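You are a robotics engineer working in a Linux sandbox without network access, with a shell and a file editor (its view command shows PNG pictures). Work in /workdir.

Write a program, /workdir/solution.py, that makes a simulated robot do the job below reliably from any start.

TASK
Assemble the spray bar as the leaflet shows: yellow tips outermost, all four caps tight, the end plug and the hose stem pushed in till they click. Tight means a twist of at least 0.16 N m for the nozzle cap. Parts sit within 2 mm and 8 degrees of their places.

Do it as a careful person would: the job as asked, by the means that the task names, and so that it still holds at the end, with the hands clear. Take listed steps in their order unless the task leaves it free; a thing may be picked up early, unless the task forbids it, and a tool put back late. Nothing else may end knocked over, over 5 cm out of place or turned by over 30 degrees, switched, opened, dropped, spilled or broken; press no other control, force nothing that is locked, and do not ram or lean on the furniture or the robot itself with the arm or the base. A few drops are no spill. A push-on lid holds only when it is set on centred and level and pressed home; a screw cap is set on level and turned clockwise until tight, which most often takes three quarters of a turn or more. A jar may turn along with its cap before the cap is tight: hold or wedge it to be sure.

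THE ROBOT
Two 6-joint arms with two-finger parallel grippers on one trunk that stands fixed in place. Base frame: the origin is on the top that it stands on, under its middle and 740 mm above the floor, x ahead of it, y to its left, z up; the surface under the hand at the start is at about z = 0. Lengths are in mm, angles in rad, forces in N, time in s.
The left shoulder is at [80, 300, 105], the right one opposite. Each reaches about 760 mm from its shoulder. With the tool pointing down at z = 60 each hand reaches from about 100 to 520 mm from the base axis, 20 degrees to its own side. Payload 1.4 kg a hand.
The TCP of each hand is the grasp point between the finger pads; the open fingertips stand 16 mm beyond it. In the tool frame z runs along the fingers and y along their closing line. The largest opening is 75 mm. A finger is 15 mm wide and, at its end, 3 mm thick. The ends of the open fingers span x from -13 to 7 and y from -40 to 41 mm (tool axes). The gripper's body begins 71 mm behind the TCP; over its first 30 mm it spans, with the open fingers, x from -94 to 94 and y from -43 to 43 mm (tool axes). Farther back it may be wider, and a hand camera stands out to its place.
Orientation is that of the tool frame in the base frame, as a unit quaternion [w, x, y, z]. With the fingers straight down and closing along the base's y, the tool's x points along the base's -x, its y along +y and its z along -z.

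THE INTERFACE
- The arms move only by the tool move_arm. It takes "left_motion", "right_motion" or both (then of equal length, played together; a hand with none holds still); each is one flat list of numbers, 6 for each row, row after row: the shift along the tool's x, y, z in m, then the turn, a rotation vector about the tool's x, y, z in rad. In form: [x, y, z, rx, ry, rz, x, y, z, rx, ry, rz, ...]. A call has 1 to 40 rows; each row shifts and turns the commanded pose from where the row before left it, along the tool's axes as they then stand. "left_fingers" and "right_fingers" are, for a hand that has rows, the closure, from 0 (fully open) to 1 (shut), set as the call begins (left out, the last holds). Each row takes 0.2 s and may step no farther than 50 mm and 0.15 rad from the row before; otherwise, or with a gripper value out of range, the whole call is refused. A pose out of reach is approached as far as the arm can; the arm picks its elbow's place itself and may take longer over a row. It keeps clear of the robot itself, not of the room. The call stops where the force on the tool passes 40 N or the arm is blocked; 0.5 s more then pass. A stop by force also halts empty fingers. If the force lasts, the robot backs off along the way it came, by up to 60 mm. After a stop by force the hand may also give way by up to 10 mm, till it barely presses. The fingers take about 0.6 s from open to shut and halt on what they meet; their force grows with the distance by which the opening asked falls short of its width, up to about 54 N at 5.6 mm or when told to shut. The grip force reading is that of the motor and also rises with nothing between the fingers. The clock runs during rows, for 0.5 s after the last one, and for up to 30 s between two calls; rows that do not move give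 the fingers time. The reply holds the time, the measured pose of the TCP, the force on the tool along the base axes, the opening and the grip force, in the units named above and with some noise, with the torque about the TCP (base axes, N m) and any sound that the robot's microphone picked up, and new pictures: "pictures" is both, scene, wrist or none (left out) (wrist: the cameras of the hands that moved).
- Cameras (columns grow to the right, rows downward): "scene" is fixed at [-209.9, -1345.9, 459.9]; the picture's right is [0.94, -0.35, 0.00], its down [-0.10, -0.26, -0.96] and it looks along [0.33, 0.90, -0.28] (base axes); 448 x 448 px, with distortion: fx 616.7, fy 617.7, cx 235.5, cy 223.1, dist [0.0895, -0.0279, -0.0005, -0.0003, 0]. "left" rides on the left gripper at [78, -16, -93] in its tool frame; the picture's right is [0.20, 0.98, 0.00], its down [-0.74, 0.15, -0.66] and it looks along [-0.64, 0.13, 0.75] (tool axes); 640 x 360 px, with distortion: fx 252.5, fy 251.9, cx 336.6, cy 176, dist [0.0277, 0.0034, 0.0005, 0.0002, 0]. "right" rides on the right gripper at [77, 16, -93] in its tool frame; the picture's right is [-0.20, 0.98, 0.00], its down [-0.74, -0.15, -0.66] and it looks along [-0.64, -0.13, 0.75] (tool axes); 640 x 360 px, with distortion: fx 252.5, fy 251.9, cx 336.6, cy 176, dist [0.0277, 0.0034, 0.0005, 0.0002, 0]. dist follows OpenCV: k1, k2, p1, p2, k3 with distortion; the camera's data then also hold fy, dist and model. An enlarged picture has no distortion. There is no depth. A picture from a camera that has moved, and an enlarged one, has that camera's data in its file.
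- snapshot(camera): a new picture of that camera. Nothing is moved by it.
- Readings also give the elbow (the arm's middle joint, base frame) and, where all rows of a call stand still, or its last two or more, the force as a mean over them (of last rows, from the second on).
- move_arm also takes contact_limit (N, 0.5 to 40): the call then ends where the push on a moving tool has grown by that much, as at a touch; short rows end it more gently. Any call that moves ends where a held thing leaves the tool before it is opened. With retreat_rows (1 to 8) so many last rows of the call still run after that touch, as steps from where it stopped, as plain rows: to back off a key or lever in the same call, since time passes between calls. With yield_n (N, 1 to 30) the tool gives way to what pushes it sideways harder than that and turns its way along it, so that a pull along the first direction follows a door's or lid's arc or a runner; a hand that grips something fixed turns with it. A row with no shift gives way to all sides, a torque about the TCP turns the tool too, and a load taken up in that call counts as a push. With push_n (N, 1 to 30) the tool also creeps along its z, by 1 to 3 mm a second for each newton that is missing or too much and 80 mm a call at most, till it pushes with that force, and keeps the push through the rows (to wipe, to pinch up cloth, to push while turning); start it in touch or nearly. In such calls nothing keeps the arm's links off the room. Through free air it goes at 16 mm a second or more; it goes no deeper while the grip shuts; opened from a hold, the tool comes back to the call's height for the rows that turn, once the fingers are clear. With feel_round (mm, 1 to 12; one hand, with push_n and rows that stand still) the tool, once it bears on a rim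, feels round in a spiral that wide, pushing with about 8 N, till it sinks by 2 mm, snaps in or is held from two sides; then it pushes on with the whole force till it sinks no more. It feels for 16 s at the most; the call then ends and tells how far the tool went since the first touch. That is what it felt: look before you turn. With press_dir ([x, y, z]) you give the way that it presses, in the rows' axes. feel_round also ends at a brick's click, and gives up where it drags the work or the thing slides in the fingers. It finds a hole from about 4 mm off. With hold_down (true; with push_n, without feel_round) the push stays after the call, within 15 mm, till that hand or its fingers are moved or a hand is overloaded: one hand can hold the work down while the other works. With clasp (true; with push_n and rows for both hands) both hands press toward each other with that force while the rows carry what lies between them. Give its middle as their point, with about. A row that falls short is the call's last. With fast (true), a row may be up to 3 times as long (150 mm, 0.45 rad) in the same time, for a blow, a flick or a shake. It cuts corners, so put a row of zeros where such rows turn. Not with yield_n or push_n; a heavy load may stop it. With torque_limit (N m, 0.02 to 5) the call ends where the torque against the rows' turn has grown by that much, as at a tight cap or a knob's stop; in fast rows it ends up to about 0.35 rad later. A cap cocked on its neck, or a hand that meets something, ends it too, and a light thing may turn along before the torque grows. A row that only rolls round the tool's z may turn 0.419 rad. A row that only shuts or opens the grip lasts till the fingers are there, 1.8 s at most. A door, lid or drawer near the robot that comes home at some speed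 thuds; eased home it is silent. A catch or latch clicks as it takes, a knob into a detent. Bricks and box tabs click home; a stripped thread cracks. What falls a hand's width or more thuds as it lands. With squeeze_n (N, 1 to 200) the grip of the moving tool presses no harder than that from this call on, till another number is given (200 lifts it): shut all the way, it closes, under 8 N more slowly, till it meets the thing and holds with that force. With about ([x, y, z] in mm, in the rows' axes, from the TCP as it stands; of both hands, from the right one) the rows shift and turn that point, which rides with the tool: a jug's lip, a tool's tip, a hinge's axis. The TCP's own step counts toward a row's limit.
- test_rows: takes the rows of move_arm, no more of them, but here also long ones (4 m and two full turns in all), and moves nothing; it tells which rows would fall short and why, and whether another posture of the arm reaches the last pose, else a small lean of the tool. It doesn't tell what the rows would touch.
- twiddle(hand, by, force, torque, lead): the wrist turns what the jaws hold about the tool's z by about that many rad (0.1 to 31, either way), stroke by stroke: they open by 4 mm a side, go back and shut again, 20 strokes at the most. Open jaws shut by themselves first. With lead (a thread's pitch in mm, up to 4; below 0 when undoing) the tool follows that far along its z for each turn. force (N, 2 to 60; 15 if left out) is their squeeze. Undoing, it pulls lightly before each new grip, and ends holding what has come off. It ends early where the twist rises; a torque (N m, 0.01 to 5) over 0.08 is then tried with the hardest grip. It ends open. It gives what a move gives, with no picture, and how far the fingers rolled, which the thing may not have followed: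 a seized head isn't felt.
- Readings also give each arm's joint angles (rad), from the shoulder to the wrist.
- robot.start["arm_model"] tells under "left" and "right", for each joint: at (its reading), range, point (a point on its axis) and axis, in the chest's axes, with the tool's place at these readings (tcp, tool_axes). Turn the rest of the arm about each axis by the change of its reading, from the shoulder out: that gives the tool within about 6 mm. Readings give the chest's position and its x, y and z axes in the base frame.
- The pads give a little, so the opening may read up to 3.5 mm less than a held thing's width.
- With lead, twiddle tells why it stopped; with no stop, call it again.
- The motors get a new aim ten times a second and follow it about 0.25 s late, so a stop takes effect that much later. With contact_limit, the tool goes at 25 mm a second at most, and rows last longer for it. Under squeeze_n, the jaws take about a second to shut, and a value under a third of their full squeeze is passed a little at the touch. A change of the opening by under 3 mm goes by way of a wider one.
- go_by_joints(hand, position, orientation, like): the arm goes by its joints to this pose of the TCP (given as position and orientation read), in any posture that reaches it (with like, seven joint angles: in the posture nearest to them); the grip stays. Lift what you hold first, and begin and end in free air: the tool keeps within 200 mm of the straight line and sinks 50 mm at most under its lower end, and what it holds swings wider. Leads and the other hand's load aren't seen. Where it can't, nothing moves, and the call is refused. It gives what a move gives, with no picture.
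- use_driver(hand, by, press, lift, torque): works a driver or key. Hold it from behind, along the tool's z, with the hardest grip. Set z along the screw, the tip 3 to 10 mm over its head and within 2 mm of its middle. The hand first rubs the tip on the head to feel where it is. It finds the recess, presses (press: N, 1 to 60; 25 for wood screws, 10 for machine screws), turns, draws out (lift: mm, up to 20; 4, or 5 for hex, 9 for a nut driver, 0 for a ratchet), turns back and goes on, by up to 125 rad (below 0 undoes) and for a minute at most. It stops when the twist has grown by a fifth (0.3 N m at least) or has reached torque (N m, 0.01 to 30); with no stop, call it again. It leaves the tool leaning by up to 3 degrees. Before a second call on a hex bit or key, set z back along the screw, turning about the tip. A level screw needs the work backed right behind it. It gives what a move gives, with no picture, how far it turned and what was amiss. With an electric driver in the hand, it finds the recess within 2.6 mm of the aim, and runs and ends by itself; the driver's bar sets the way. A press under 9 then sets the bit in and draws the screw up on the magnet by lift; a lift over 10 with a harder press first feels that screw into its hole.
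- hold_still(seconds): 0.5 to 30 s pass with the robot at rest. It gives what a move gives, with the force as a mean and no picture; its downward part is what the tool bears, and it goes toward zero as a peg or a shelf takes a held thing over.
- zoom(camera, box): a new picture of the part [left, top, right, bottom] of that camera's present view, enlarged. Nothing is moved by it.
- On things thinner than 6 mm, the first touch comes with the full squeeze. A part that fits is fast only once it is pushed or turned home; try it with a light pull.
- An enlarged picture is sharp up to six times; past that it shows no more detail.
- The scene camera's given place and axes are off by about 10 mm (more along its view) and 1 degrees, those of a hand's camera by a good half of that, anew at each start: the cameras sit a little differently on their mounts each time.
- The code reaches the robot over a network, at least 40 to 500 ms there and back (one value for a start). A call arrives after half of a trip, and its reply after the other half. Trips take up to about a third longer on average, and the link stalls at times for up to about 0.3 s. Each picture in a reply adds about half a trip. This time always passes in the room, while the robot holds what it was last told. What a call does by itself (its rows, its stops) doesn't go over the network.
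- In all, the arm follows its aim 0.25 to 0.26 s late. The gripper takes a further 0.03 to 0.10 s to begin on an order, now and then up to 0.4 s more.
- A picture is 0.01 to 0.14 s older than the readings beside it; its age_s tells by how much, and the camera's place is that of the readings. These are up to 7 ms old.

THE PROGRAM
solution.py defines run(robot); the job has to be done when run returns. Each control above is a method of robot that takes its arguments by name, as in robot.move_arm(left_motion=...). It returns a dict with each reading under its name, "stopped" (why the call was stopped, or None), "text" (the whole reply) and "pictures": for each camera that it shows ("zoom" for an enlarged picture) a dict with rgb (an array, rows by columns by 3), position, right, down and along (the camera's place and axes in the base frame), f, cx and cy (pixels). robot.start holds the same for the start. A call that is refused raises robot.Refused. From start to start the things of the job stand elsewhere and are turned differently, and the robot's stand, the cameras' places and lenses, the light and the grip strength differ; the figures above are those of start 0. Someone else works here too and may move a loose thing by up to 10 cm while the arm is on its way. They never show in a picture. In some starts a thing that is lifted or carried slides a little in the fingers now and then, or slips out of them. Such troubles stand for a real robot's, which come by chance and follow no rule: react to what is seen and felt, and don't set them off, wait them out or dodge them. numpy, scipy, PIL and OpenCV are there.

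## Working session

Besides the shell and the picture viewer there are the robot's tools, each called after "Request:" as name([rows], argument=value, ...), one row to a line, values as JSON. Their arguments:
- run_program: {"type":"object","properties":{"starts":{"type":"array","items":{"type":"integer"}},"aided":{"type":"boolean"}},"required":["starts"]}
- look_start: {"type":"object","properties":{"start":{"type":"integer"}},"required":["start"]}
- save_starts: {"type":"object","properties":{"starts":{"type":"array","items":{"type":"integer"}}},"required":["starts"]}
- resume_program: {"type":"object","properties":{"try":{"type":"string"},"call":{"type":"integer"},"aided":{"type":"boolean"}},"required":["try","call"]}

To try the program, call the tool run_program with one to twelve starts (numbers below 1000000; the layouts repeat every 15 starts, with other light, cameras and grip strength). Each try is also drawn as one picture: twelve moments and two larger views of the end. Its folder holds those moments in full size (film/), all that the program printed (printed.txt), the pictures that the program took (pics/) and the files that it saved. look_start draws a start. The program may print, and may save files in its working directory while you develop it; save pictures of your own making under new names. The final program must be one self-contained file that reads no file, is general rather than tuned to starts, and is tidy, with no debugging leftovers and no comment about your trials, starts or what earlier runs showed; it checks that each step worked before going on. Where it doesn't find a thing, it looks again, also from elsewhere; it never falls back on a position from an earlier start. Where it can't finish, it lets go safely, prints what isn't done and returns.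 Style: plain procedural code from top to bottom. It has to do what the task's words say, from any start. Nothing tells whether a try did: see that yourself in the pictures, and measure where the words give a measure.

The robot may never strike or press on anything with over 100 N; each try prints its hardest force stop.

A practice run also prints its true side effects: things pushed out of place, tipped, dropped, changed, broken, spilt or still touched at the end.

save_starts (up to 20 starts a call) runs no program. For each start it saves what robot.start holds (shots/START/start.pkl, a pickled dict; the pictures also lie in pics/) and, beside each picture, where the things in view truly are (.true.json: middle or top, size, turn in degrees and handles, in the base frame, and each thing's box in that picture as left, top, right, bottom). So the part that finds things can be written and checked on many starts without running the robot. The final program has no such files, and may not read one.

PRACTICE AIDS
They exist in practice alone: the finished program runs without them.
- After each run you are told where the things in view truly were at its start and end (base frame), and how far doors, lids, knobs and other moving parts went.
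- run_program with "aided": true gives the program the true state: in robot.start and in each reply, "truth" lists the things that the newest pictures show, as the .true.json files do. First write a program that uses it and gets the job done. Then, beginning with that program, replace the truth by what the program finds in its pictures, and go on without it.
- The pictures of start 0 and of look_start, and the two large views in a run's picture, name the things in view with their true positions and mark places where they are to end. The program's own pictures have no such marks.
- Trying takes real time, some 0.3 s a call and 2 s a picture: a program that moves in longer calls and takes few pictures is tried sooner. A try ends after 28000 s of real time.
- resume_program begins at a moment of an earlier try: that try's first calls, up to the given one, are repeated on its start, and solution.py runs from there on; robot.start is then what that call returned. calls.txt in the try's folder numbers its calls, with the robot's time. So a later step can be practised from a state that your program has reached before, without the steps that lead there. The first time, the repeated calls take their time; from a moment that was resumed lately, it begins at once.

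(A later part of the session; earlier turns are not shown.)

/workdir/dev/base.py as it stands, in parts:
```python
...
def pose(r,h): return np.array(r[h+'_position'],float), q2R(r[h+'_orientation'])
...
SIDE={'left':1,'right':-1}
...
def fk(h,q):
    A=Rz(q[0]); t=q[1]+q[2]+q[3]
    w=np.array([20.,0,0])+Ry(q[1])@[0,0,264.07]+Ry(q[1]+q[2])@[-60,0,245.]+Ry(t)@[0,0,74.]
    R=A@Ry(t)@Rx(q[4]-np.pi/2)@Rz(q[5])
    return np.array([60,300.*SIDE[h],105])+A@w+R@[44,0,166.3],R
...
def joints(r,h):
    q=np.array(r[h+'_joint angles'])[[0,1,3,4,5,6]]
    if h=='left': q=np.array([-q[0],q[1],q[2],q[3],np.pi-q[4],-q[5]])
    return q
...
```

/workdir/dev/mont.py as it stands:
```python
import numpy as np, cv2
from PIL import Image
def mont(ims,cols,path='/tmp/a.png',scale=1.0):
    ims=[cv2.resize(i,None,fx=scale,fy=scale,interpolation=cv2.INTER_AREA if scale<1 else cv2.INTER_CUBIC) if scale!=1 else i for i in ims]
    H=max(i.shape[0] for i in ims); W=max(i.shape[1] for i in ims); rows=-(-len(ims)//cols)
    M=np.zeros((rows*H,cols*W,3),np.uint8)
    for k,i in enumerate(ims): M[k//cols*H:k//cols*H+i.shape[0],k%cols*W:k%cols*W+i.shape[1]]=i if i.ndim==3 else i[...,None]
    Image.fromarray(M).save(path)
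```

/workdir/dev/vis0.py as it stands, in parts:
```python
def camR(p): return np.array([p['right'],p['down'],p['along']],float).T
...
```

Request:
run_program(starts=[8,9,10,11,12,13,14], aided=true)

```text
start 8: the program ran to its end; ended at 85 s after 34 calls; force stops 0; side effects: none; picture: runs/008_start8/film.png
truly, at the start (base frame, mm): tip filter middle [184.0, -193.0, 7.0], turned 115.0 degrees; tip filter middle [382.0, 28.0, 15.0], turned 156.0 degrees; spray tip middle [135.0, -60.0, 11.0], turned -100.0 degrees; tip filter middle [278.0, -143.0, 15.0], turned -84.0 degrees; spray tip middle [415.0, -98.0, 11.0], turned 131.0 degrees; tip filter middle [380.0, -352.0, 15.0], turned 16.0 degrees; spray tip middle [405.0, -230.0, 11.0], turned -157.0 degrees; nozzle cap middle [520.0, 98.0, 11.0], turned -179.0 degrees; nozzle cap middle [287.0, -13.0, 11.0], turned -161.0 degrees; nozzle cap middle [348.0, -463.0, 11.0], turned 77.0 degrees; nozzle cap middle [45.0, -450.0, 11.0], turned 123.0 degrees; end plug middle [268.0, 127.0, 10.0], turned -92.0 degrees; spray bar leaflet middle [581.0, -223.0, 133.0], turned -96.0 degrees
truly, at the end (base frame, mm): tip filter middle [184.0, -193.0, 7.0], turned 115.0 degrees; tip filter middle [382.0, 28.0, 15.0], turned 156.0 degrees; spray tip middle [135.0, -60.0, 11.0], turned -100.0 degrees; tip filter middle [278.0, -143.0, 15.0], turned -84.0 degrees; spray tip middle [415.0, -98.0, 11.0], turned 131.0 degrees; tip filter middle [380.0, -352.0, 15.0], turned 16.0 degrees; spray tip middle [405.0, -230.0, 11.0], turned -157.0 degrees; nozzle cap middle [520.0, 98.0, 11.0], turned -179.0 degrees; nozzle cap middle [287.0, -13.0, 11.0], turned -161.0 degrees; nozzle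 cap middle [348.0, -463.0, 11.0], turned 77.0 degrees; nozzle cap middle [45.0, -450.0, 11.0], turned 123.0 degrees; end plug middle [268.0, 127.0, 10.0], turned -92.0 degrees; hose stem middle [292.0, -549.0, 10.0], turned 166.0 degrees; spray bar leaflet middle [581.0, -223.0, 133.0], turned -96.0 degrees

start 9: the program ran to its end; ended at 107 s after 34 calls; force stops 0; side effects: none; picture: runs/008_start9/film.png
truly, at the start (base frame, mm): tip filter middle [296.0, 340.0, 15.0], turned 38.0 degrees; spray tip middle [311.0, -222.0, 11.0], turned -155.0 degrees; tip filter middle [278.0, 49.0, 15.0], turned -75.0 degrees; spray tip middle [291.0, 114.0, 11.0], turned 89.0 degrees; tip filter middle [117.0, -112.0, 15.0], turned 105.0 degrees; spray tip middle [129.0, -377.0, 11.0], turned 17.0 degrees; tip filter middle [417.0, 165.0, 15.0], turned 38.0 degrees; spray tip middle [379.0, -335.0, 11.0], turned -128.0 degrees; nozzle cap middle [216.0, 242.0, 11.0], turned 22.0 degrees; nozzle cap middle [395.0, 112.0, 11.0], turned 81.0 degrees; nozzle cap middle [158.0, -452.0, 11.0], turned 18.0 degrees; nozzle cap middle [115.0, -39.0, 11.0], turned -108.0 degrees; end plug middle [303.0, 192.0, 10.0], turned -124.0 degrees; hose stem middle [360.0, -251.0, 10.0], turned 119.0 degrees; spray bar leaflet middle [595.0, 48.0, 133.0], turned -87.0 degrees
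truly, at the end (base frame, mm): tip filter middle [296.0, 340.0, 15.0], turned 38.0 degrees; spray tip middle [311.0, -222.0, 11.0], turned -155.0 degrees; tip filter middle [278.0, 49.0, 15.0], turned -75.0 degrees; tip filter middle [117.0, -112.0, 15.0], turned 105.0 degrees; spray tip middle [129.0, -377.0, 11.0], turned 17.0 degrees; tip filter middle [417.0, 165.0, 15.0], turned 38.0 degrees; spray tip middle [379.0, -335.0, 11.0], turned -128.0 degrees; nozzle cap middle [216.0, 242.0, 11.0], turned 22.0 degrees; nozzle cap middle [395.0, 112.0, 11.0], turned 81.0 degrees; nozzle cap middle [158.0, -452.0, 11.0], turned 18.0 degrees; nozzle cap middle [115.0, -39.0, 11.0], turned -108.0 degrees; end plug middle [303.0, 192.0, 10.0], turned -124.0 degrees; hose stem middle [360.0, -251.0, 10.0], turned 119.0 degrees; clear strainer dome middle [230.0, -760.0, 29.0], turned -90.0 degrees; blue ring nut middle [320.0, -740.0, 9.0], turned -90.0 degrees; clogged screen middle [410.0, -740.0, 25.0], turned -90.0 degrees

start 10: the program ran to its end; ended at 95 s after 38 calls; force stops 0; side effects: none; picture: runs/008_start10/film.png
truly, at the start (base frame, mm): tip filter middle [263.0, -86.0, 15.0], turned -14.0 degrees; spray tip middle [263.0, 259.0, 11.0], turned 22.0 degrees; tip filter middle [271.0, 57.0, 15.0], turned 143.0 degrees; spray tip middle [389.0, -174.0, 11.0], turned -161.0 degrees; tip filter middle [219.0, 350.0, 15.0], turned -42.0 degrees; spray tip middle [412.0, 147.0, 11.0], turned -125.0 degrees; tip filter middle [161.0, -163.0, 15.0], turned -129.0 degrees; spray tip middle [118.0, -5.0, 11.0], turned -155.0 degrees; nozzle cap middle [197.0, 423.0, 11.0], turned 15.0 degrees; nozzle cap middle [422.0,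 212.0, 11.0], turned 3.0 degrees; nozzle cap middle [427.0, -4.0, 11.0], turned 106.0 degrees; nozzle cap middle [322.0, -325.0, 11.0], turned 158.0 degrees; end plug middle [279.0, 329.0, 10.0], turned -124.0 degrees; hose stem middle [517.0, -218.0, 10.0], turned 107.0 degrees; spray bar leaflet middle [611.0, 84.0, 133.0], turned -90.0 degrees; clogged screen middle [410.0, -640.0, 25.0], turned -90.0 degrees
truly, at the end (base frame, mm): tip filter middle [263.0, -86.0, 15.0], turned -14.0 degrees; spray tip middle [263.0, 259.0, 11.0], turned 22.0 degrees; tip filter middle [271.0, 57.0, 15.0], turned 143.0 degrees; spray tip middle [389.0, -174.0, 11.0], turned -161.0 degrees; tip filter middle [219.0, 350.0, 15.0], turned -42.0 degrees; spray tip middle [412.0, 147.0, 11.0], turned -125.0 degrees; tip filter middle [161.0, -163.0, 15.0], turned -129.0 degrees; spray tip middle [118.0, -5.0, 11.0], turned -155.0 degrees; nozzle cap middle [197.0, 423.0, 11.0], turned 15.0 degrees; nozzle cap middle [422.0, 212.0, 11.0], turned 3.0 degrees; nozzle cap middle [427.0, -4.0, 11.0], turned 106.0 degrees; nozzle cap middle [322.0, -325.0, 11.0], turned 158.0 degrees; end plug middle [279.0, 329.0, 10.0], turned -124.0 degrees; hose stem middle [517.0, -218.0, 10.0], turned 107.0 degrees; clear strainer dome middle [230.0, -660.0, 29.0], turned -90.0 degrees; blue ring nut middle [320.0, -640.0, 9.0], turned -90.0 degrees
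right off 6.004997918400889 [0.72 0.24 1.78 1.13 1.57 0.62]

start 11: the program ran to its end; ended at 93 s after 38 calls; force stops 0; side effects: none; picture: runs/008_start11/film.png
truly, at the start (base frame, mm): tip filter middle [272.0, 323.0, 15.0], turned 14.0 degrees; spray tip middle [146.0, 304.0, 11.0], turned 169.0 degrees; tip filter middle [39.0, 583.0, 15.0], turned 95.0 degrees; spray tip middle [237.0, 65.0, 11.0], turned 36.0 degrees; tip filter middle [270.0, 361.0, 15.0], turned -118.0 degrees; spray tip middle [164.0, 0.0, 11.0], turned -44.0 degrees; tip filter middle [291.0, 150.0, 15.0], turned -106.0 degrees; spray tip middle [255.0, 258.0, 11.0], turned -157.0 degrees; nozzle cap middle [96.0, 631.0, 11.0], turned -12.0 degrees; nozzle cap middle [347.0, 529.0, 11.0], turned -127.0 degrees; nozzle cap middle [67.0, 110.0, 11.0], turned -45.0 degrees; nozzle cap middle [450.0, 34.0, 11.0], turned -67.0 degrees; end plug middle [458.0, 631.0, 10.0], turned -116.0 degrees; hose stem middle [365.0, 76.0, 10.0], turned 146.0 degrees; clogged screen middle [410.0, -340.0, 25.0], turned -90.0 degrees; blue ring nut middle [320.0, -340.0, 9.0], turned -90.0 degrees
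truly, at the end (base frame, mm): tip filter middle [272.0, 323.0, 15.0], turned 14.0 degrees; spray tip middle [146.0, 304.0, 11.0], turned 169.0 degrees; tip filter middle [39.0, 583.0, 15.0], turned 95.0 degrees; tip filter middle [270.0, 361.0, 15.0], turned -118.0 degrees; spray tip middle [164.0, 0.0, 11.0], turned -44.0 degrees; tip filter middle [291.0, 150.0, 15.0], turned -106.0 degrees; spray tip middle [255.0, 258.0, 11.0], turned -157.0 degrees; nozzle cap middle [347.0, 529.0, 11.0], turned -127.0 degrees; nozzle cap middle [67.0, 110.0, 11.0], turned -45.0 degrees; nozzle cap middle [450.0, 34.0, 11.0], turned -67.0 degrees; end plug middle [458.0, 631.0, 10.0], turned -116.0 degrees; hose stem middle [365.0, 76.0, 10.0], turned 146.0 degrees; clear strainer dome middle [230.0, -360.0, 29.0], turned -90.0 degrees; blue ring nut middle [320.0, -340.0, 9.0], turned -90.0 degrees; clogged screen middle [410.0, -340.0, 25.0], turned -90.0 degrees; clean screen middle [230.0, -630.0, 25.0], turned -90.0 degrees

start 12: the program ran to its end; ended at 119 s after 42 calls; force stops 0; side effects: none; picture: runs/008_start12/film.png
truly, at the start (base frame, mm): tip filter middle [282.0, 205.0, 15.0], turned -30.0 degrees; spray tip middle [229.0, -93.0, 15.0], turned -100.0 degrees; tip filter middle [274.0, 151.0, 15.0], turned -1.0 degrees; spray tip middle [138.0, -21.0, 11.0], turned 13.0 degrees; tip filter middle [165.0, 46.0, 15.0], turned -36.0 degrees; spray tip middle [402.0, 64.0, 11.0], turned -60.0 degrees; tip filter middle [454.0, -49.0, 15.0], turned 133.0 degrees; spray tip middle [161.0, 250.0, 11.0], turned -22.0 degrees; nozzle cap middle [435.0, 326.0, 11.0], turned -106.0 degrees; nozzle cap middle [440.0, 135.0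, 11.0], turned 101.0 degrees; nozzle cap middle [94.0, -115.0, 11.0], turned 40.0 degrees; nozzle cap middle [312.0, -189.0, 11.0], turned -147.0 degrees; end plug middle [355.0, 340.0, 10.0], turned -130.0 degrees; hose stem middle [315.0, -64.0, 10.0], turned 168.0 degrees; clogged screen middle [410.0, -540.0, 25.0], turned -90.0 degrees; spray bar leaflet middle [603.0, 121.0, 133.0], turned -88.0 degrees
truly, at the end (base frame, mm): tip filter middle [282.0, 205.0, 15.0], turned -30.0 degrees; spray tip middle [229.0, -93.0, 15.0], turned -100.0 degrees; tip filter middle [274.0, 151.0, 15.0], turned -1.0 degrees; spray tip middle [138.0, -21.0, 11.0], turned 13.0 degrees; tip filter middle [165.0, 46.0, 15.0], turned -36.0 degrees; spray tip middle [402.0, 64.0, 11.0], turned -60.0 degrees; tip filter middle [454.0, -49.0, 15.0], turned 133.0 degrees; spray tip middle [161.0, 250.0, 11.0], turned -22.0 degrees; nozzle cap middle [435.0, 326.0, 11.0], turned -106.0 degrees; nozzle cap middle [440.0, 135.0, 11.0], turned 101.0 degrees; nozzle cap middle [94.0, -115.0, 11.0], turned 40.0 degrees; nozzle cap middle [312.0, -189.0, 11.0], turned -147.0 degrees; end plug middle [355.0, 340.0, 10.0], turned -130.0 degrees; hose stem middle [315.0, -64.0, 10.0], turned 168.0 degrees; clear strainer dome middle [230.0, -560.0, 29.0], turned -90.0 degrees; blue ring nut middle [320.0, -540.0, 9.0], turned -90.0 degrees

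start 13: the program ran to its end; ended at 83 s after 38 calls; force stops 0; side effects: none; picture: runs/008_start13/film.png
truly, at the start (base frame, mm): spray tip middle [250.0, 34.0, 11.0], turned 143.0 degrees; tip filter middle [318.0, -131.0, 21.0], turned -137.0 degrees; spray tip middle [283.0, -90.0, 11.0], turned 69.0 degrees; tip filter middle [280.0, -203.0, 15.0], turned -91.0 degrees; spray tip middle [165.0, -345.0, 11.0], turned -158.0 degrees; tip filter middle [313.0, 11.0, 15.0], turned 157.0 degrees; spray tip middle [441.0, -335.0, 11.0], turned 58.0 degrees; nozzle cap middle [369.0, 31.0, 11.0], turned -109.0 degrees; nozzle cap middle [278.0, -397.0, 11.0], turned -99.0 degrees; nozzle cap middle [127.0, -531.0, 11.0], turned 147.0 degrees; end plug middle [416.0, 160.0, 10.0], turned -79.0 degrees; hose stem middle [413.0, -416.0, 10.0], turned 135.0 degrees; spray bar leaflet middle [579.0, -75.0, 133.0], turned -94.0 degrees
truly, at the end (base frame, mm): tip filter middle [249.0, 230.0, 15.0], turned 128.0 degrees; tip filter middle [318.0, -131.0, 21.0], turned -137.0 degrees; spray tip middle [283.0, -90.0, 11.0], turned 69.0 degrees; tip filter middle [280.0, -203.0, 15.0], turned -91.0 degrees; spray tip middle [165.0, -345.0, 11.0], turned -158.0 degrees; tip filter middle [313.0, 11.0, 15.0], turned 157.0 degrees; spray tip middle [441.0, -335.0, 11.0], turned 58.0 degrees; nozzle cap middle [320.0, 151.0, 11.0], turned 48.0 degrees; nozzle cap middle [369.0, 31.0, 11.0], turned -109.0 degrees; nozzle cap middle [278.0, -397.0, 11.0], turned -99.0 degrees; nozzle cap middle [127.0, -531.0, 11.0], turned 147.0 degrees; end plug middle [416.0, 160.0, 10.0], turned -79.0 degrees; hose stem middle [413.0, -416.0, 10.0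], turned 135.0 degrees

start 14: the program ran to its end; ended at 82 s after 34 calls; force stops 0; side effects: none; picture: runs/008_start14/film.png
truly, at the start (base frame, mm): tip filter middle [274.0, -138.0, 15.0], turned 85.0 degrees; spray tip middle [293.0, -267.0, 11.0], turned 64.0 degrees; tip filter middle [415.0, -338.0, 15.0], turned -112.0 degrees; spray tip middle [473.0, -197.0, 11.0], turned -117.0 degrees; spray tip middle [195.0, -565.0, 11.0], turned -14.0 degrees; tip filter middle [412.0, -192.0, 15.0], turned 108.0 degrees; spray tip middle [396.0, -381.0, 11.0], turned 156.0 degrees; nozzle cap middle [452.0, -77.0, 11.0], turned -89.0 degrees; nozzle cap middle [240.0, 111.0, 11.0], turned 146.0 degrees; nozzle cap middle [171.0, -479.0, 11.0], turned -6.0 degrees; nozzle cap middle [392.0, -465.0, 11.0], turned -16.0 degrees; end plug middle [423.0, 66.0, 10.0], turned -146.0 degrees; hose stem middle [351.0, -547.0, 10.0], turned 124.0 degrees; spray bar leaflet middle [604.0, -208.0, 133.0], turned -90.0 degrees
truly, at the end (base frame, mm): tip filter middle [274.0, -138.0, 15.0], turned 85.0 degrees; spray tip middle [293.0, -267.0, 11.0], turned 64.0 degrees; tip filter middle [415.0, -338.0, 15.0], turned -112.0 degrees; spray tip middle [473.0, -197.0, 11.0], turned -117.0 degrees; tip filter middle [406.0, -11.0, 15.0], turned -160.0 degrees; spray tip middle [195.0, -565.0, 11.0], turned -14.0 degrees; tip filter middle [412.0, -192.0, 15.0], turned 108.0 degrees; spray tip middle [396.0, -381.0, 11.0], turned 156.0 degrees; nozzle cap middle [452.0, -77.0, 11.0], turned -89.0 degrees; nozzle cap middle [240.0, 111.0, 11.0], turned 146.0 degrees; nozzle cap middle [171.0, -479.0, 11.0], turned -6.0 degrees;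 nozzle cap middle [392.0, -465.0, 11.0], turned -16.0 degrees; end plug middle [423.0, 66.0, 10.0], turned -146.0 degrees; hose stem middle [351.0, -547.0, 10.0], turned 124.0 degrees
```

```bash
cd /workdir; cat > /tmp/t.py <<'EOF'
import pickle,sys,glob
import numpy as np
for d in sorted(glob.glob('runs/00[78]_*')):
    L=pickle.load(open(d+'/log.pkl','rb')); seen={}
    for i,(n,k,r) in enumerate(L):
        for t in r.get('truth',[]):
            key=(t['name'],tuple(t['centre']),t['tilt']); seen.setdefault(key,[]).append(i)
    parts=[k for k in seen if k[0] in ('tip filter','spray tip','nozzle cap','end plug','hose stem')]
    print(d,len(parts),[(k,seen[k][0],round(L[seen[k][0]][2].get('time_s',0)),L[seen[k][0]][2].get('left_position'),L[seen[k][0]][2].get('right_position')) for k in parts if seen[k][0]>19],[k for k in parts if k[2] not in (0,90)], len({k for k in seen if k not in parts}))
print({k[0] for k in seen})
EOF
python3 /tmp/t.py
```

```text
runs/007_start0 14 [] [('spray tip', (258.0, -244.0, 8.0), 104)] 2
runs/007_start1 15 [(('spray tip', (215.0, -728.0, 8.0), 104), 27, 71, [213.4, 429.8, 214.5], [196.7, -638.2, 70.3])] [('spray tip', (215.0, -728.0, 8.0), 104)] 4
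runs/007_start2 14 [] [] 3
runs/007_start3 14 [] [] 4
runs/007_start4 14 [] [] 4
runs/007_start5 15 [(('tip filter', (79.0, 70.0, 7.0), 81), 22, 60, [143.5, 16.5, 70.1], [214.4, -430.0, 215.8])] [('tip filter', (79.0, 70.0, 7.0), 81)] 3
runs/007_start6 14 [] [] 4
runs/007_start7 14 [] [] 4
runs/008_start10 14 [] [] 4
runs/008_start11 14 [] [] 6
runs/008_start12 14 [] [] 4
runs/008_start13 14 [] [] 3
runs/008_start14 14 [] [] 3
runs/008_start8 14 [] [('tip filter', (184.0, -193.0, 7.0), 81), ('spray tip', (149.0, -383.0, 8.0), 104)] 4
runs/008_start9 14 [] [] 4
{'tip filter', 'nozzle cap', 'spray bar leaflet', 'hose stem', 'clear strainer dome', 'end plug', 'blue ring nut', 'clogged screen', 'spray tip'}
```

```bash
cd /workdir; cat > /tmp/t.py <<'EOF'
import pickle,sys; sys.path.insert(0,'dev')
from mont import *
ims=[]
for d,i,h in (('007_start1',27,'right'),('007_start5',22,'left')):
    L=pickle.load(open(f'runs/{d}/log.pkl','rb')); ims.append(L[i][2]['pictures'][h]['rgb'])
    print([(n,r.get('stopped'),r.get(h+'_force')) for n,k,r in L[i-1:i+1]], [l for l in L[i][2]['text'].split('\n') if not l.startswith(('left','right','chest'))])
import glob
for s in range(15):
    L=pickle.load(open(glob.glob(f'runs/00[78]_start{s}')[0]+'/log.pkl','rb'))
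    Z=[(k['camera'],r) for n,k,r in L if n=='zoom'][:4]
    if s in (0,3,6,9,11): ims+= [Z[0][1]['pictures']['zoom']['rgb'],Z[1][1]['pictures']['zoom']['rgb']]
mont(ims,4,scale=0.7)
EOF
python3 /tmp/t.py
```

```text
[('move_arm', None, [-0.5, 1.1, -0.7]), ('move_arm', None, [0.1, -1.2, 0.8])] ['time_s: 70.9']
[('move_arm', None, [-0.9, 1.9, -0.4]), ('move_arm', None, [0.9, -0.1, 1.0])] ['time_s: 60.4']
```

View /tmp/a.png

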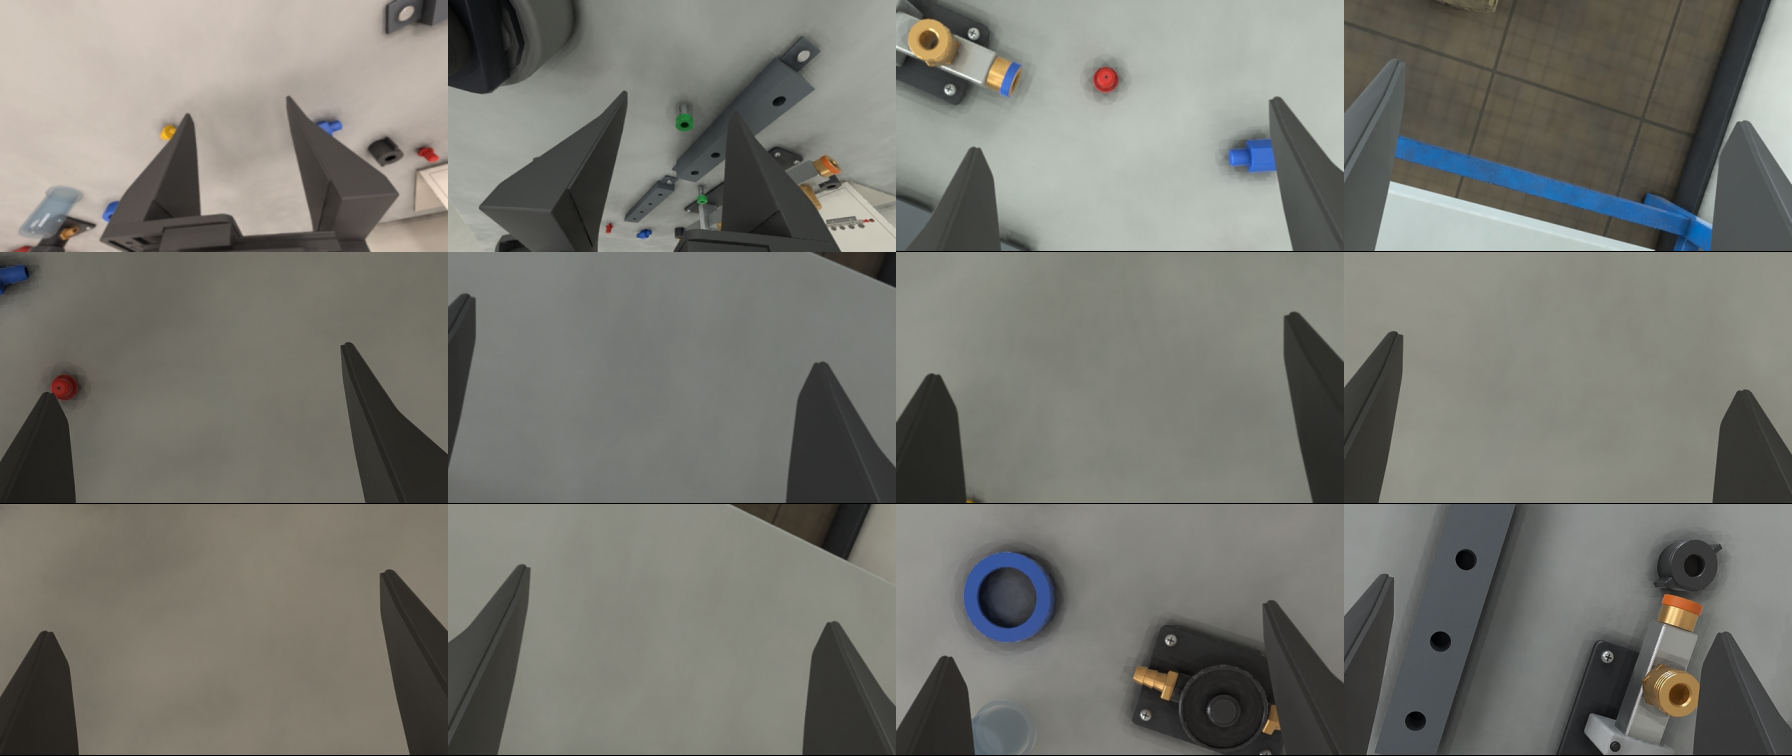

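```bash
cd /workdir; cat > /tmp/t.py <<'EOF'
exec(open('dev/base.py').read()); exec(open('dev/vis0.py').read())
import glob
for d in sorted(glob.glob('runs/00[78]_*'))[:5]:
    L=pickle.load(open(d+'/log.pkl','rb'))
    for h in SIDE:
        A=[];B=[];F=[]
        for n,k,r in L[1:]:
            if h in r.get('pictures',{}):
                p=r['pictures'][h]; tp,tR=pose(r,h); A.append(tR.T@(p['position']-tp)); B.append(tR.T@camR(p)); F.append(fk(h,joints(r,h))[0]-tp)
        m=Rot.from_matrix(B).mean()
        print(d,h,np.mean(A,0),np.std(A,0),np.degrees((Rot.from_matrix(B)*m.inv()).as_rotvec()).std(0),np.round(m.as_matrix().T,3).tolist(),np.std(F,0),p['cx'],p['cy'],p['dist'][:2])
print(np.array(A))
print([(k,v) for k,v in L[4][2].items() if k not in('pictures','truth')])
EOF
python3 /tmp/t.py
```

```text
runs/007_start0 left [ 77.79 -15.88 -94.14] [0.71 0.87 0.44] [0.05 0.06 0.05] [[0.203, 0.979, -0.0], [-0.738, 0.153, -0.657], [-0.643, 0.134, 0.754]] [0.21 0.21 0.22] 336.6 176.0 [0.03 0.  ]
runs/007_start0 right [ 76.01  15.85 -90.52] [0.84 0.4  0.28] [0.04 0.06 0.04] [[-0.203, 0.979, -0.0], [-0.739, -0.153, -0.657], [-0.643, -0.133, 0.754]] [0.21 0.2  0.31] 336.6 176.0 [0.03 0.  ]
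runs/007_start1 left [ 77.61 -16.01 -94.14] [0.88 0.86 0.32] [0.09 0.08 0.05] [[0.202, 0.979, -0.001], [-0.739, 0.152, -0.657], [-0.643, 0.133, 0.754]] [0.24 0.26 0.28] 336.6 176.0 [0.03 0.  ]
runs/007_start1 right [ 76.87  16.12 -91.37] [0.93 0.43 0.26] [0.06 0.08 0.07] [[-0.204, 0.979, -0.0], [-0.738, -0.154, -0.657], [-0.643, -0.134, 0.754]] [0.25 0.13 0.19] 336.6 176.0 [0.03 0.  ]
runs/007_start2 left [ 78.04 -16.11 -94.42] [0.6  0.77 0.34] [0.06 0.04 0.06] [[0.202, 0.979, -0.0], [-0.739, 0.153, -0.657], [-0.643, 0.133, 0.754]] [0.3  0.17 0.29] 336.6 176.0 [0.03 0.  ]
runs/007_start2 right [ 76.71  15.97 -91.38] [0.72 0.27 0.31] [0.04 0.04 0.05] [[-0.204, 0.979, -0.0], [-0.738, -0.154, -0.657], [-0.643, -0.133, 0.754]] [0.21 0.25 0.28] 336.6 176.0 [0.03 0.  ]
runs/007_start3 left [ 77.98 -16.06 -94.32] [0.45 0.53 0.28] [0.07 0.07 0.05] [[0.204, 0.979, 0.001], [-0.738, 0.154, -0.657], [-0.643, 0.133, 0.754]] [0.17 0.11 0.25] 336.6 176.0 [0.03 0.  ]
runs/007_start3 right [ 76.58  15.97 -91.41] [0.64 0.26 0.29] [0.08 0.07 0.04] [[-0.202, 0.979, 0.0], [-0.739, -0.152, -0.656], [-0.643, -0.133, 0.754]] [0.24 0.22 0.25] 336.6 176.0 [0.03 0.  ]
runs/007_start4 left [ 77.81 -16.11 -94.2 ] [0.34 0.53 0.25] [0.05 0.04 0.04] [[0.202, 0.979, -0.0], [-0.739, 0.152, -0.656], [-0.643, 0.133, 0.755]] [0.21 0.23 0.24] 336.6 176.0 [0.03 0.  ]
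runs/007_start4 right [ 76.94  16.03 -92.05] [0.42 0.23 0.23] [0.05 0.04 0.04] [[-0.204, 0.979, -0.0], [-0.739, -0.154, -0.656], [-0.643, -0.134, 0.754]] [0.2  0.19 0.18] 336.6 176.0 [0.03 0.  ]
[[ 76.97  16.07 -91.79]
 [ 76.49  16.33 -92.1 ]
 [ 76.78  16.37 -92.13]
 [ 76.51  16.29 -92.42]
 [ 76.48  16.17 -92.2 ]
 [ 76.59  15.92 -92.18]
 [ 77.35  15.91 -91.93]
 [ 77.66  15.49 -91.7 ]
 [ 77.47  16.15 -91.52]
 [ 76.72  15.81 -92.25]
 [ 76.61  15.96 -92.07]
 [ 76.55  16.07 -92.1 ]
 [ 76.65  15.8  -91.93]
 [ 77.64  16.2  -92.14]
 [ 77.36  15.76 -92.35]
 [ 77.22  16.19 -92.01]]
[('stopped', None), ('text', '3.20 times; it has an f, cx and cy of its own'), ('3.20 times; it has an f, cx and cy of its own', '')]
```

```bash
cd /workdir; mkdir -p src; cat > src/10_geometry.py <<'EOF'
import cv2
import numpy as np
from scipy import ndimage
from scipy.spatial.transform import Rotation

# ---------------------------------------------------------------- geometry
# Lengths are in mm, angles in rad. A pose is a pair (position, 3 x 3 matrix of axes).

SIDE = {'left': 1, 'right': -1}
UP = np.array([0., 0., 1.])
DOWN = np.diag([-1., 1., -1.])
HALF = np.pi / 2
JOINT_LOW = np.array([-2.583, -1.536, 0.035, -1.536, 0.035, -2.059])
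JOINT_HIGH = np.array([2.583, 2.059, 3.054, 1.536, 3.107, 2.059])
UPPER_ARM, FOREARM, WRIST, HAND = 264.07, np.array([-60., 0., 245.]), 74., np.array([44., 0., 166.3])


def turn(vector):
    return cv2.Rodrigues(np.array(vector, float))[0]


def turn_vector(matrix):
    return Rotation.from_matrix(matrix).as_rotvec()


def rot_x(a):
    c, s = np.cos(a), np.sin(a)
    return np.array([[1, 0, 0], [0, c, -s], [0, s, c]])


def rot_y(a):
    c, s = np.cos(a), np.sin(a)
    return np.array([[c, 0, s], [0, 1, 0], [-s, 0, c]])


def rot_z(a):
    c, s = np.cos(a), np.sin(a)
    return np.array([[c, -s, 0], [s, c, 0], [0, 0, 1]])


def norm(v):
    return float(np.linalg.norm(v))


def unit(v):
    return np.array(v, float) / norm(v)


def wrap(a, period=2 * np.pi):
    return (a + period / 2) % period - period / 2


def angle_between(a, b):
    return float(np.arccos(np.clip(unit(a) @ unit(b), -1, 1)))


def tool_axes(yaw, lean=0.):
    """Fingers down, the camera looking toward yaw; lean swings the fingertips that way."""
    return rot_z(yaw) @ rot_y(-lean) @ DOWN


def arm_foot(hand):
    return np.array([60., 300. * SIDE[hand], 105.])


def arm_chain(hand, q):
    """Shoulder, elbow, the two wrist joints, the TCP and the tool's axes at the joint angles q."""
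    swing, pitch = rot_z(q[0]), q[1] + q[2] + q[3]
    shoulder = arm_foot(hand) + swing @ [20., 0., 0.]
    elbow = shoulder + swing @ rot_y(q[1]) @ [0., 0., UPPER_ARM]
    wrist = elbow + swing @ rot_y(q[1] + q[2]) @ FOREARM
    neck = wrist + swing @ rot_y(pitch) @ [0., 0., WRIST]
    axes = swing @ rot_y(pitch) @ rot_x(q[4] - HALF) @ rot_z(q[5])
    return shoulder, elbow, wrist, neck, neck + axes @ HAND, axes


def forward(hand, q):
    return arm_chain(hand, q)[4:]


def inverse(hand, position, axes, margin=0.):
    """Joint angles of a pose, or None if it is out of reach or within margin of a joint's end."""
    neck = position - axes @ HAND - arm_foot(hand)
    swing = np.arctan2(neck[1], neck[0])
    m = rot_z(-swing) @ axes
    pitch = np.arctan2(m[0, 2], m[2, 2]) % (2 * np.pi)
    out = np.hypot(neck[0], neck[1]) - 20 - WRIST * np.sin(pitch)
    high = neck[2] - WRIST * np.cos(pitch)
    fore = norm(FOREARM)
    k = (out * out + high * high - UPPER_ARM ** 2 - fore ** 2) / (2 * UPPER_ARM * fore)
    if abs(k) > 1:
        return None
    bend = np.arccos(k)
    q1 = np.arctan2(out, high) - np.arctan2(fore * np.sin(bend), UPPER_ARM + fore * k)
    q2 = bend + np.arctan2(-FOREARM[0], FOREARM[2])
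    q = np.array([swing, q1, q2, pitch - q1 - q2, HALF - np.arcsin(np.clip(m[1, 2], -1, 1)),
                  np.arctan2(m[1, 0], m[1, 1])])
    return q if np.all(q > JOINT_LOW + margin) and np.all(q < JOINT_HIGH - margin) else None


def mirrored(q):
    return np.array([-q[0], q[1], q[2], q[3], np.pi - q[4], -q[5]])


def read_pose(reply, hand):
    w, x, y, z = reply[hand + '_orientation']
    return np.array(reply[hand + '_position'], float), Rotation.from_quat([x, y, z, w]).as_matrix()


EOF
cat > src/20_shapes.py <<'EOF'
# ---------------------------------------------------------------- shapes
# A shape is a list of convex pieces, each a cloud of points; z runs along the part's axis.

def round_piece(*rings, sides=40, phase=0.):
    a = phase + np.arange(sides) * 2 * np.pi / sides
    return np.vstack([np.c_[r * np.cos(a), r * np.sin(a), np.full(sides, float(z))] for r, z in rings])


def box_piece(x, y, z):
    return np.array([[a, b, c] for a in x for b in y for c in z], float)


EOF
cat > src/30_pictures.py <<'EOF'
# ---------------------------------------------------------------- pictures

def white_of(rgb):
    """The colour of the grey table top, which fills most of a wrist picture."""
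    pixels = rgb.reshape(-1, 3)[::11].astype(np.float32)
    bright = pixels.mean(1)
    grey = (bright > np.percentile(bright, 45)) & (np.ptp(pixels, axis=1) < 0.25 * bright)
    return np.median(pixels[grey if grey.sum() > 100 else slice(None)], 0)


def project(view, points):
    d = (np.asarray(points, float) - view['place']) @ view['axes']
    x = d[..., :2] / np.maximum(d[..., 2:], 1.)
    r2 = np.minimum((x * x).sum(-1, keepdims=True), 6.)
    k = view['dist']
    tangential = 2 * x * (x @ [k[3], k[2]])[..., None] + r2 * [k[3], k[2]]
    return (x * (1 + k[0] * r2 + k[1] * r2 * r2) + tangential) * view['f'] + view['centre']


def sight(view, pixel):
    """The direction, in the camera's axes and with z = 1, that a pixel looks in."""
    k = np.array([[view['f'][0], 0, view['centre'][0]], [0, view['f'][1], view['centre'][1]], [0, 0, 1]])
    return np.r_[cv2.undistortPoints(np.array(pixel, float).reshape(1, 1, 2), k, view['dist']).ravel(), 1.]


def on_level(view, pixel, z):
    ray = view['axes'] @ sight(view, pixel)
    return view['place'] + ray * (z - view['place'][2]) / min(ray[2], -1e-3)


def sample(image, pixels):
    return ndimage.map_coordinates(image, [pixels[..., 1], pixels[..., 0]], order=1, mode='nearest')


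def in_picture(view, pixels, border=2):
    rows, columns = view['rgb'].shape[:2]
    return np.all((pixels > border) & (pixels < [columns - 1 - border, rows - 1 - border]), -1)


TINT = {'green': (-.5, 1, -.5), 'red': (1, -.5, -.5), 'yellow': (.5, .5, -1), 'brass': (1, 0, -1),
        'orange': (1, 0, -1), 'blue': (-1, 0, 1), 'black': (-.33, -.34, -.33)}


def tint(view, colour):
    """An image that is high where that colour is and flat over greys."""
    if colour not in view['cache']:
        view['cache'][colour] = cv2.GaussianBlur(view['rgb'] @ np.float32(TINT[colour]), (0, 0), 0.7)
    return view['cache'][colour]


def inside_hull(hull, pixels, margin):
    edge = np.roll(hull, -1, 0) - hull
    normal = np.c_[edge[:, 1], -edge[:, 0]] / np.maximum(np.linalg.norm(edge, axis=1, keepdims=True), 1e-9)
    return (pixels @ normal.T - (hull * normal).sum(1)).max(1) < margin


def hull_of(view, points):
    pixels = project(view, points)
    order = cv2.convexHull(pixels.astype(np.float32), returnPoints=False).ravel()
    return order, pixels[order]


def outline(view, shape, position, axes, hiding=(), spacing=None):
    """Points along the silhouette of a shape (in its own frame) and their outward normals in the picture."""
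    hulls = [hull_of(view, piece @ axes.T + position) for piece in shape]
    covers = [hull_of(view, piece)[1] for piece in hiding]
    spacing = spacing or max(1.5, np.ptp(np.vstack([h for _, h in hulls]), axis=0).max() / 35)
    points, normals = [], []
    for i, (piece, (order, hull)) in enumerate(zip(shape, hulls)):
        edge = np.roll(hull, -1, 0) - hull
        length = np.maximum(np.linalg.norm(edge, axis=1), 1e-9)
        ends = np.cumsum(length)
        along = np.arange(spacing / 2, ends[-1], spacing)
        k = np.searchsorted(ends, along)
        share = ((along - ends[k] + length[k]) / length[k])[:, None]
        point = piece[order][k] * (1 - share) + np.roll(piece[order], -1, 0)[k] * share
        pixel = hull[k] + edge[k] * share
        keep = in_picture(view, pixel)
        for j, (_, other) in enumerate(hulls):
            if j != i:
                keep &= ~inside_hull(other, pixel, 0.5 * spacing)
        for cover in covers:
            keep &= ~inside_hull(cover, pixel, view['f'][0] / 130)
        points.append(point[keep])
        normals.append((np.c_[edge[:, 1], -edge[:, 0]] / length[:, None])[k][keep])
    return np.vstack(points), np.vstack(normals)


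def find_edges(image, pixels, normals, reach):
    """Along each normal, the offset of the steepest fall of the image, and that fall."""
    step = max(0.5, reach / 20)
    offsets = np.arange(-reach - step, reach + 1.5 * step, step)
    profile = sample(image, pixels[:, None] + normals[:, None] * offsets[:, None])
    fall = ndimage.gaussian_filter1d(profile, max(0.6, 0.6 / step), axis=1, order=1, mode='nearest') / -step
    weighted = fall * np.exp(-0.5 * (offsets / reach) ** 2)
    k = weighted[:, 1:-1].argmax(1) + 1
    rows = np.arange(len(k))
    a, b, c = fall[rows, k - 1], fall[rows, k], fall[rows, k + 1]
    fine = np.clip(0.5 * (a - c) / np.minimum(a - 2 * b + c, -1e-9), -0.5, 0.5)
    return offsets[k] + fine * step, b


def fit_shape(view, layers, position, axes, shift_sd, turn_sd, reach=3., hiding=(), prior=None):
    """Move a pose until its outlines lie on the picture's edges.

    layers holds (shape, colour) pairs. shift_sd (base axes) and turn_sd (the part's axes) tell how far the
    pose may stray from prior. Returns the pose, the share of the outline that lies on an edge, the length
    of outline seen (mm) and the information matrix of the position."""
    start, start_axes = prior or (position, axes)
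    position, axes = np.array(position, float), np.array(axes, float)
    scale = view['f'][0] / max((position - view['place']) @ view['axes'][:, 2], 30.)
    weight = 1 / np.r_[np.broadcast_to(shift_sd, 3), np.broadcast_to(turn_sd, 3)] ** 2
    noise = max(0.25, 0.08 * scale)
    result = dict(position=position, axes=axes, match=0., seen=0., info=np.zeros((3, 3)))
    for shrink in (1., 0.7, 0.45, 0.3, 0.2, 0.15):
        span = max(reach * shrink * scale, 0.7 * scale, 2.)
        points, normals, offsets, falls = [], [], [], []
        for shape, colour in layers:
            point, normal = outline(view, shape, position, axes, hiding)
            if len(point):
                offset, fall = find_edges(tint(view, colour), project(view, point @ axes.T + position), normal, span)
                points.append(point), normals.append(normal), offsets.append(offset)
                falls.append(np.clip(fall / max(np.percentile(fall, 70), 0.004) * 3, 0, 1) ** 2 * (fall > 0.002))
        if sum(map(len, points)) < 8:
            return result
        points, normals, offsets, falls = map(np.concatenate, (points, normals, offsets, falls))
        pixels = project(view, points @ axes.T + position)
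        moved = [points @ axes.T + position + 0.01 * e for e in np.eye(3)]
        moved += [points @ (axes @ turn(1e-3 * e)).T + position for e in np.eye(3)]
        slope = np.stack([((project(view, m) - pixels) * normals).sum(1) for m in moved], 1) / ([0.01] * 3 + [1e-3] * 3)
        strayed = np.r_[position - start, turn_vector(start_axes.T @ axes)]
        change, tolerance = np.zeros(6), max(span / 3, 2.5 * noise)
        for _ in range(4):
            miss = offsets - slope @ change
            trust = falls / (1 + (miss / tolerance) ** 2) ** 2 / noise ** 2 * min(1., 30 / len(miss))
            info = slope.T @ (slope * trust[:, None])
            change = np.linalg.solve(info + np.diag(weight), slope.T @ (trust * offsets) - weight * strayed)
            tolerance = max(0.6 * tolerance, 2.5 * noise)
        position, axes = position + change[:3], axes @ turn(change[3:])
    good = (np.abs(offsets - slope @ change) < max(0.8, 0.3 * scale)) & (falls > 0.3)
    steps = np.linalg.norm(np.diff(pixels, axis=0), axis=1)
    turning = info[:3, 3:] @ np.linalg.solve(info[3:, 3:] + np.diag(weight[3:]), info[3:, :3])
    return dict(position=position, axes=axes, match=float(good.mean()), seen=good.sum() * np.median(steps) / scale,
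                info=info[:3, :3] - turning, miss=float(np.sqrt(np.mean((offsets - slope @ change)[good] ** 2)) / scale) if good.any() else 9.)


EOF
cat > dev/lib.py <<'EOF'
import glob,pickle,sys,time
sys.path.insert(0,'/workdir/dev')
for f in sorted(glob.glob('/workdir/src/*.py')): exec(compile(open(f).read(),f,'exec'))
from mont import mont
np.set_printoptions(precision=2, suppress=True, linewidth=170)
def load(d): return pickle.load(open(glob.glob('/workdir/runs/'+d)[0]+'/log.pkl','rb'))
def rawview(p,white=None):
    rgb=p['rgb']; white=white_of(rgb) if white is None else white
    return dict(rgb=rgb.astype(np.float32)*np.float32(0.6/white),white=white,place=np.array(p['position'],float),axes=Rotation.from_matrix(np.array([p['right'],p['down'],p['along']],float).T).as_matrix(),
        f=np.array([p['f'],p.get('fy',p['f'])],float),centre=np.array([p['cx'],p['cy']],float),dist=np.array(p.get('dist',np.zeros(5)),float),cache={})
def img(v): return np.ascontiguousarray(np.clip(v['rgb']*255,0,255).astype(np.uint8))
def draw(im,v,shape,p,R,col=(255,0,255),hiding=(),k=1):
    pts,_=outline(v,shape,p,R,hiding)
    for u in project(v,pts@R.T+p): cv2.circle(im,tuple(np.round(((u+.5)*k-.5)*8).astype(int)),8,col,-1,cv2.LINE_AA,3)
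    return im
def frame(axis,spin=0.):
    z=unit(axis); x=np.cross([0,1.,0],z) if abs(z[2])>0.9 else np.cross(UP,z); x=unit(x)
    return np.c_[x,np.cross(z,x),z]@rot_z(spin)
EOF
cat > /tmp/t.py <<'EOF'
exec(open('/workdir/dev/lib.py').read())
from scipy.optimize import least_squares
L=load('006_start0'); V=[]
for i,(n,k,r) in enumerate(L):
    if n=='zoom' and k['camera']=='right':
        j=max(j for j in range(i) if 'right' in L[j][2].get('pictures',{})); V.append(rawview(r['pictures']['zoom'],white_of(L[j][2]['pictures']['right']['rgb'])))
def tip(d):
    rs,zs,zf,rt,c1,c2,c3,H=d
    return [round_piece((rs-c1,0),(rs,c1),(rs,zs)),round_piece((9-c3,zs),(9,zs+c3),(9,zf-c3),(9-c3,zf)),round_piece((rt,zf),(rt,H-c2),(rt-c2,H))]
def stem(d):
    rs,ls,lh,rh,c,rb,rb2,H=d
    return [round_piece((rs-c,0),(rs,c),(rs,ls)),round_piece((rh,ls),(rh,ls+lh),sides=6),round_piece((rb2,ls+lh),(rb2,H)),round_piece((rb,H-6),(rb2,H)),round_piece((rb,H-12),(rb2,H-6))]
def filt(d): return [round_piece((8.75,30-d[0]),(8.75,30))]
def dims(mk,d0,sd,items,name):
    d=np.array(d0,float); P=[]
    for v,col,px,z,R,off in items:
        best=None
        for R0 in R:
            p=on_level(v,px,z)-R0@[0,0,off]
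            f=fit_shape(v,[(mk(d),col)],p,R0,20,0.3,4); f=fit_shape(v,[(mk(d),col)],f['position'],f['axes'],20,0.3,3)
            if best is None or f['match']>best['match']: best=f
        P.append(best)
    for it in range(6):
        data=[]
        for (v,col,*_),f in zip(items,P):
            pts,nr=outline(v,mk(d),f['position'],f['axes']); u=project(v,pts@f['axes'].T+f['position']); o,g=find_edges(tint(v,col),u,nr,8 if it<3 else 4)
            data.append(u+nr*o[:,None])
        def res(x):
            out=[]
            for i,((v,*_),f,e) in enumerate(zip(items,P,data)):
                p=f['position']+x[6*i:6*i+3]; R=f['axes']@turn(x[6*i+3:6*i+6]); D=[]
                for pc in mk(x[6*len(P):]):
                    hull=hull_of(v,pc@R.T+p)[1]; edge=np.roll(hull,-1,0)-hull; n=np.c_[edge[:,1],-edge[:,0]]/np.linalg.norm(edge,axis=1,keepdims=True)
                    D.append((e@n.T-(hull*n).sum(1)).max(1))
                out.append(np.min(D,0)); out.append(x[6*i+3:6*i+6])
            return np.r_[np.concatenate(out),(x[6*len(P):]-d0)/sd]
        s=least_squares(res,np.r_[np.zeros(6*len(P)),d],loss='soft_l1',f_scale=0.5,diff_step=None,max_nfev=15); x=s.x; d=x[6*len(P):]
        for i,f in enumerate(P): f['position']=f['position']+x[6*i:6*i+3]; f['axes']=f['axes']@turn(x[6*i+3:6*i+6])
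    print(name,d,np.median(abs(s.fun)))
    for (v,col,*_),f in zip(items,P):
        print('  ',f['position'],f['axes'][:,2],'cam dist',norm(f['position']-v['place'])); ims.append(draw(img(v),v,mk(d),f['position'],f['axes'])[:,140:500])
ims=[]
ly=[frame([np.cos(a),np.sin(a),-0.24]) for a in np.arange(12)*np.pi/6]
dims(tip,[3.5,6,9,6.1,1,1.2,.5,21],[1]*8,[(V[0],'red',[325,185],11,[np.eye(3)],11),(V[1],'red',[325,190],11,[np.eye(3)],11),(V[5],'yellow',[320,185],8,ly,11),(V[6],'yellow',[320,180],8,ly,11),(V[7],'yellow',[320,185],8,ly,11)],'tip')
ly=[frame([np.cos(a),np.sin(a),0]) for a in np.arange(12)*np.pi/6]
dims(stem,[6,15,20,11.55,1,5.5,4.5,51],[1,3,3,.01,1,1,1,1],[(V[2],'blue',[325,190],10,ly,25),(V[3],'blue',[325,190],10,ly,25),(V[4],'blue',[325,190],10,ly,25)],'stem')
dims(filt,[8],[2],[(V[8],'green',[323,185],26,[np.eye(3)],26),(V[9],'green',[323,185],26,[np.eye(3)],26)],'filter')
mont(ims,5)
EOF
time python3 /tmp/t.py
```

```text
tip [ 3.55  6.53  8.68  6.13  0.87  1.34  0.02 21.38] 0.13621278749148047
   [ 287.73 -586.91  -10.51] [0.   0.02 1.  ] cam dist 212.8741524106542
   [ 284.12 -580.25  -14.09] [0.04 0.03 1.  ] cam dist 201.1566680734182
   [ 263.12 -251.22   -4.98] [ 0.96  0.05 -0.29] cam dist 196.29075613409674
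   [ 251.34 -238.42   -3.73] [ 0.95  0.07 -0.29] cam dist 184.90186617048835
   [ 253.95 -266.71   -6.86] [ 0.95  0.02 -0.32] cam dist 195.25938674333497
stem [ 6.04 13.45 19.46 11.55  1.13  5.78  4.57 52.16] 0.14916627675761163
   [ 363.37 -533.4    -2.12] [ 0.39 -0.92 -0.01] cam dist 183.2159160982822
   [ 364.78 -529.51    0.09] [ 0.39 -0.92 -0.01] cam dist 165.0291469438317
   [ 373.04 -541.06   -2.33] [ 0.38 -0.92 -0.  ] cam dist 192.22185687123167
filter [7.18] 0.0783373809347836
   [322.62 -52.19  -6.61] [-0.02  0.    1.  ] cam dist 222.15109157509272
   [316.27 -53.42  -9.72] [0.   0.03 1.  ] cam dist 205.5146256767917
real	0m31.144s
user	0m30.636s
sys	0m0.335s
```

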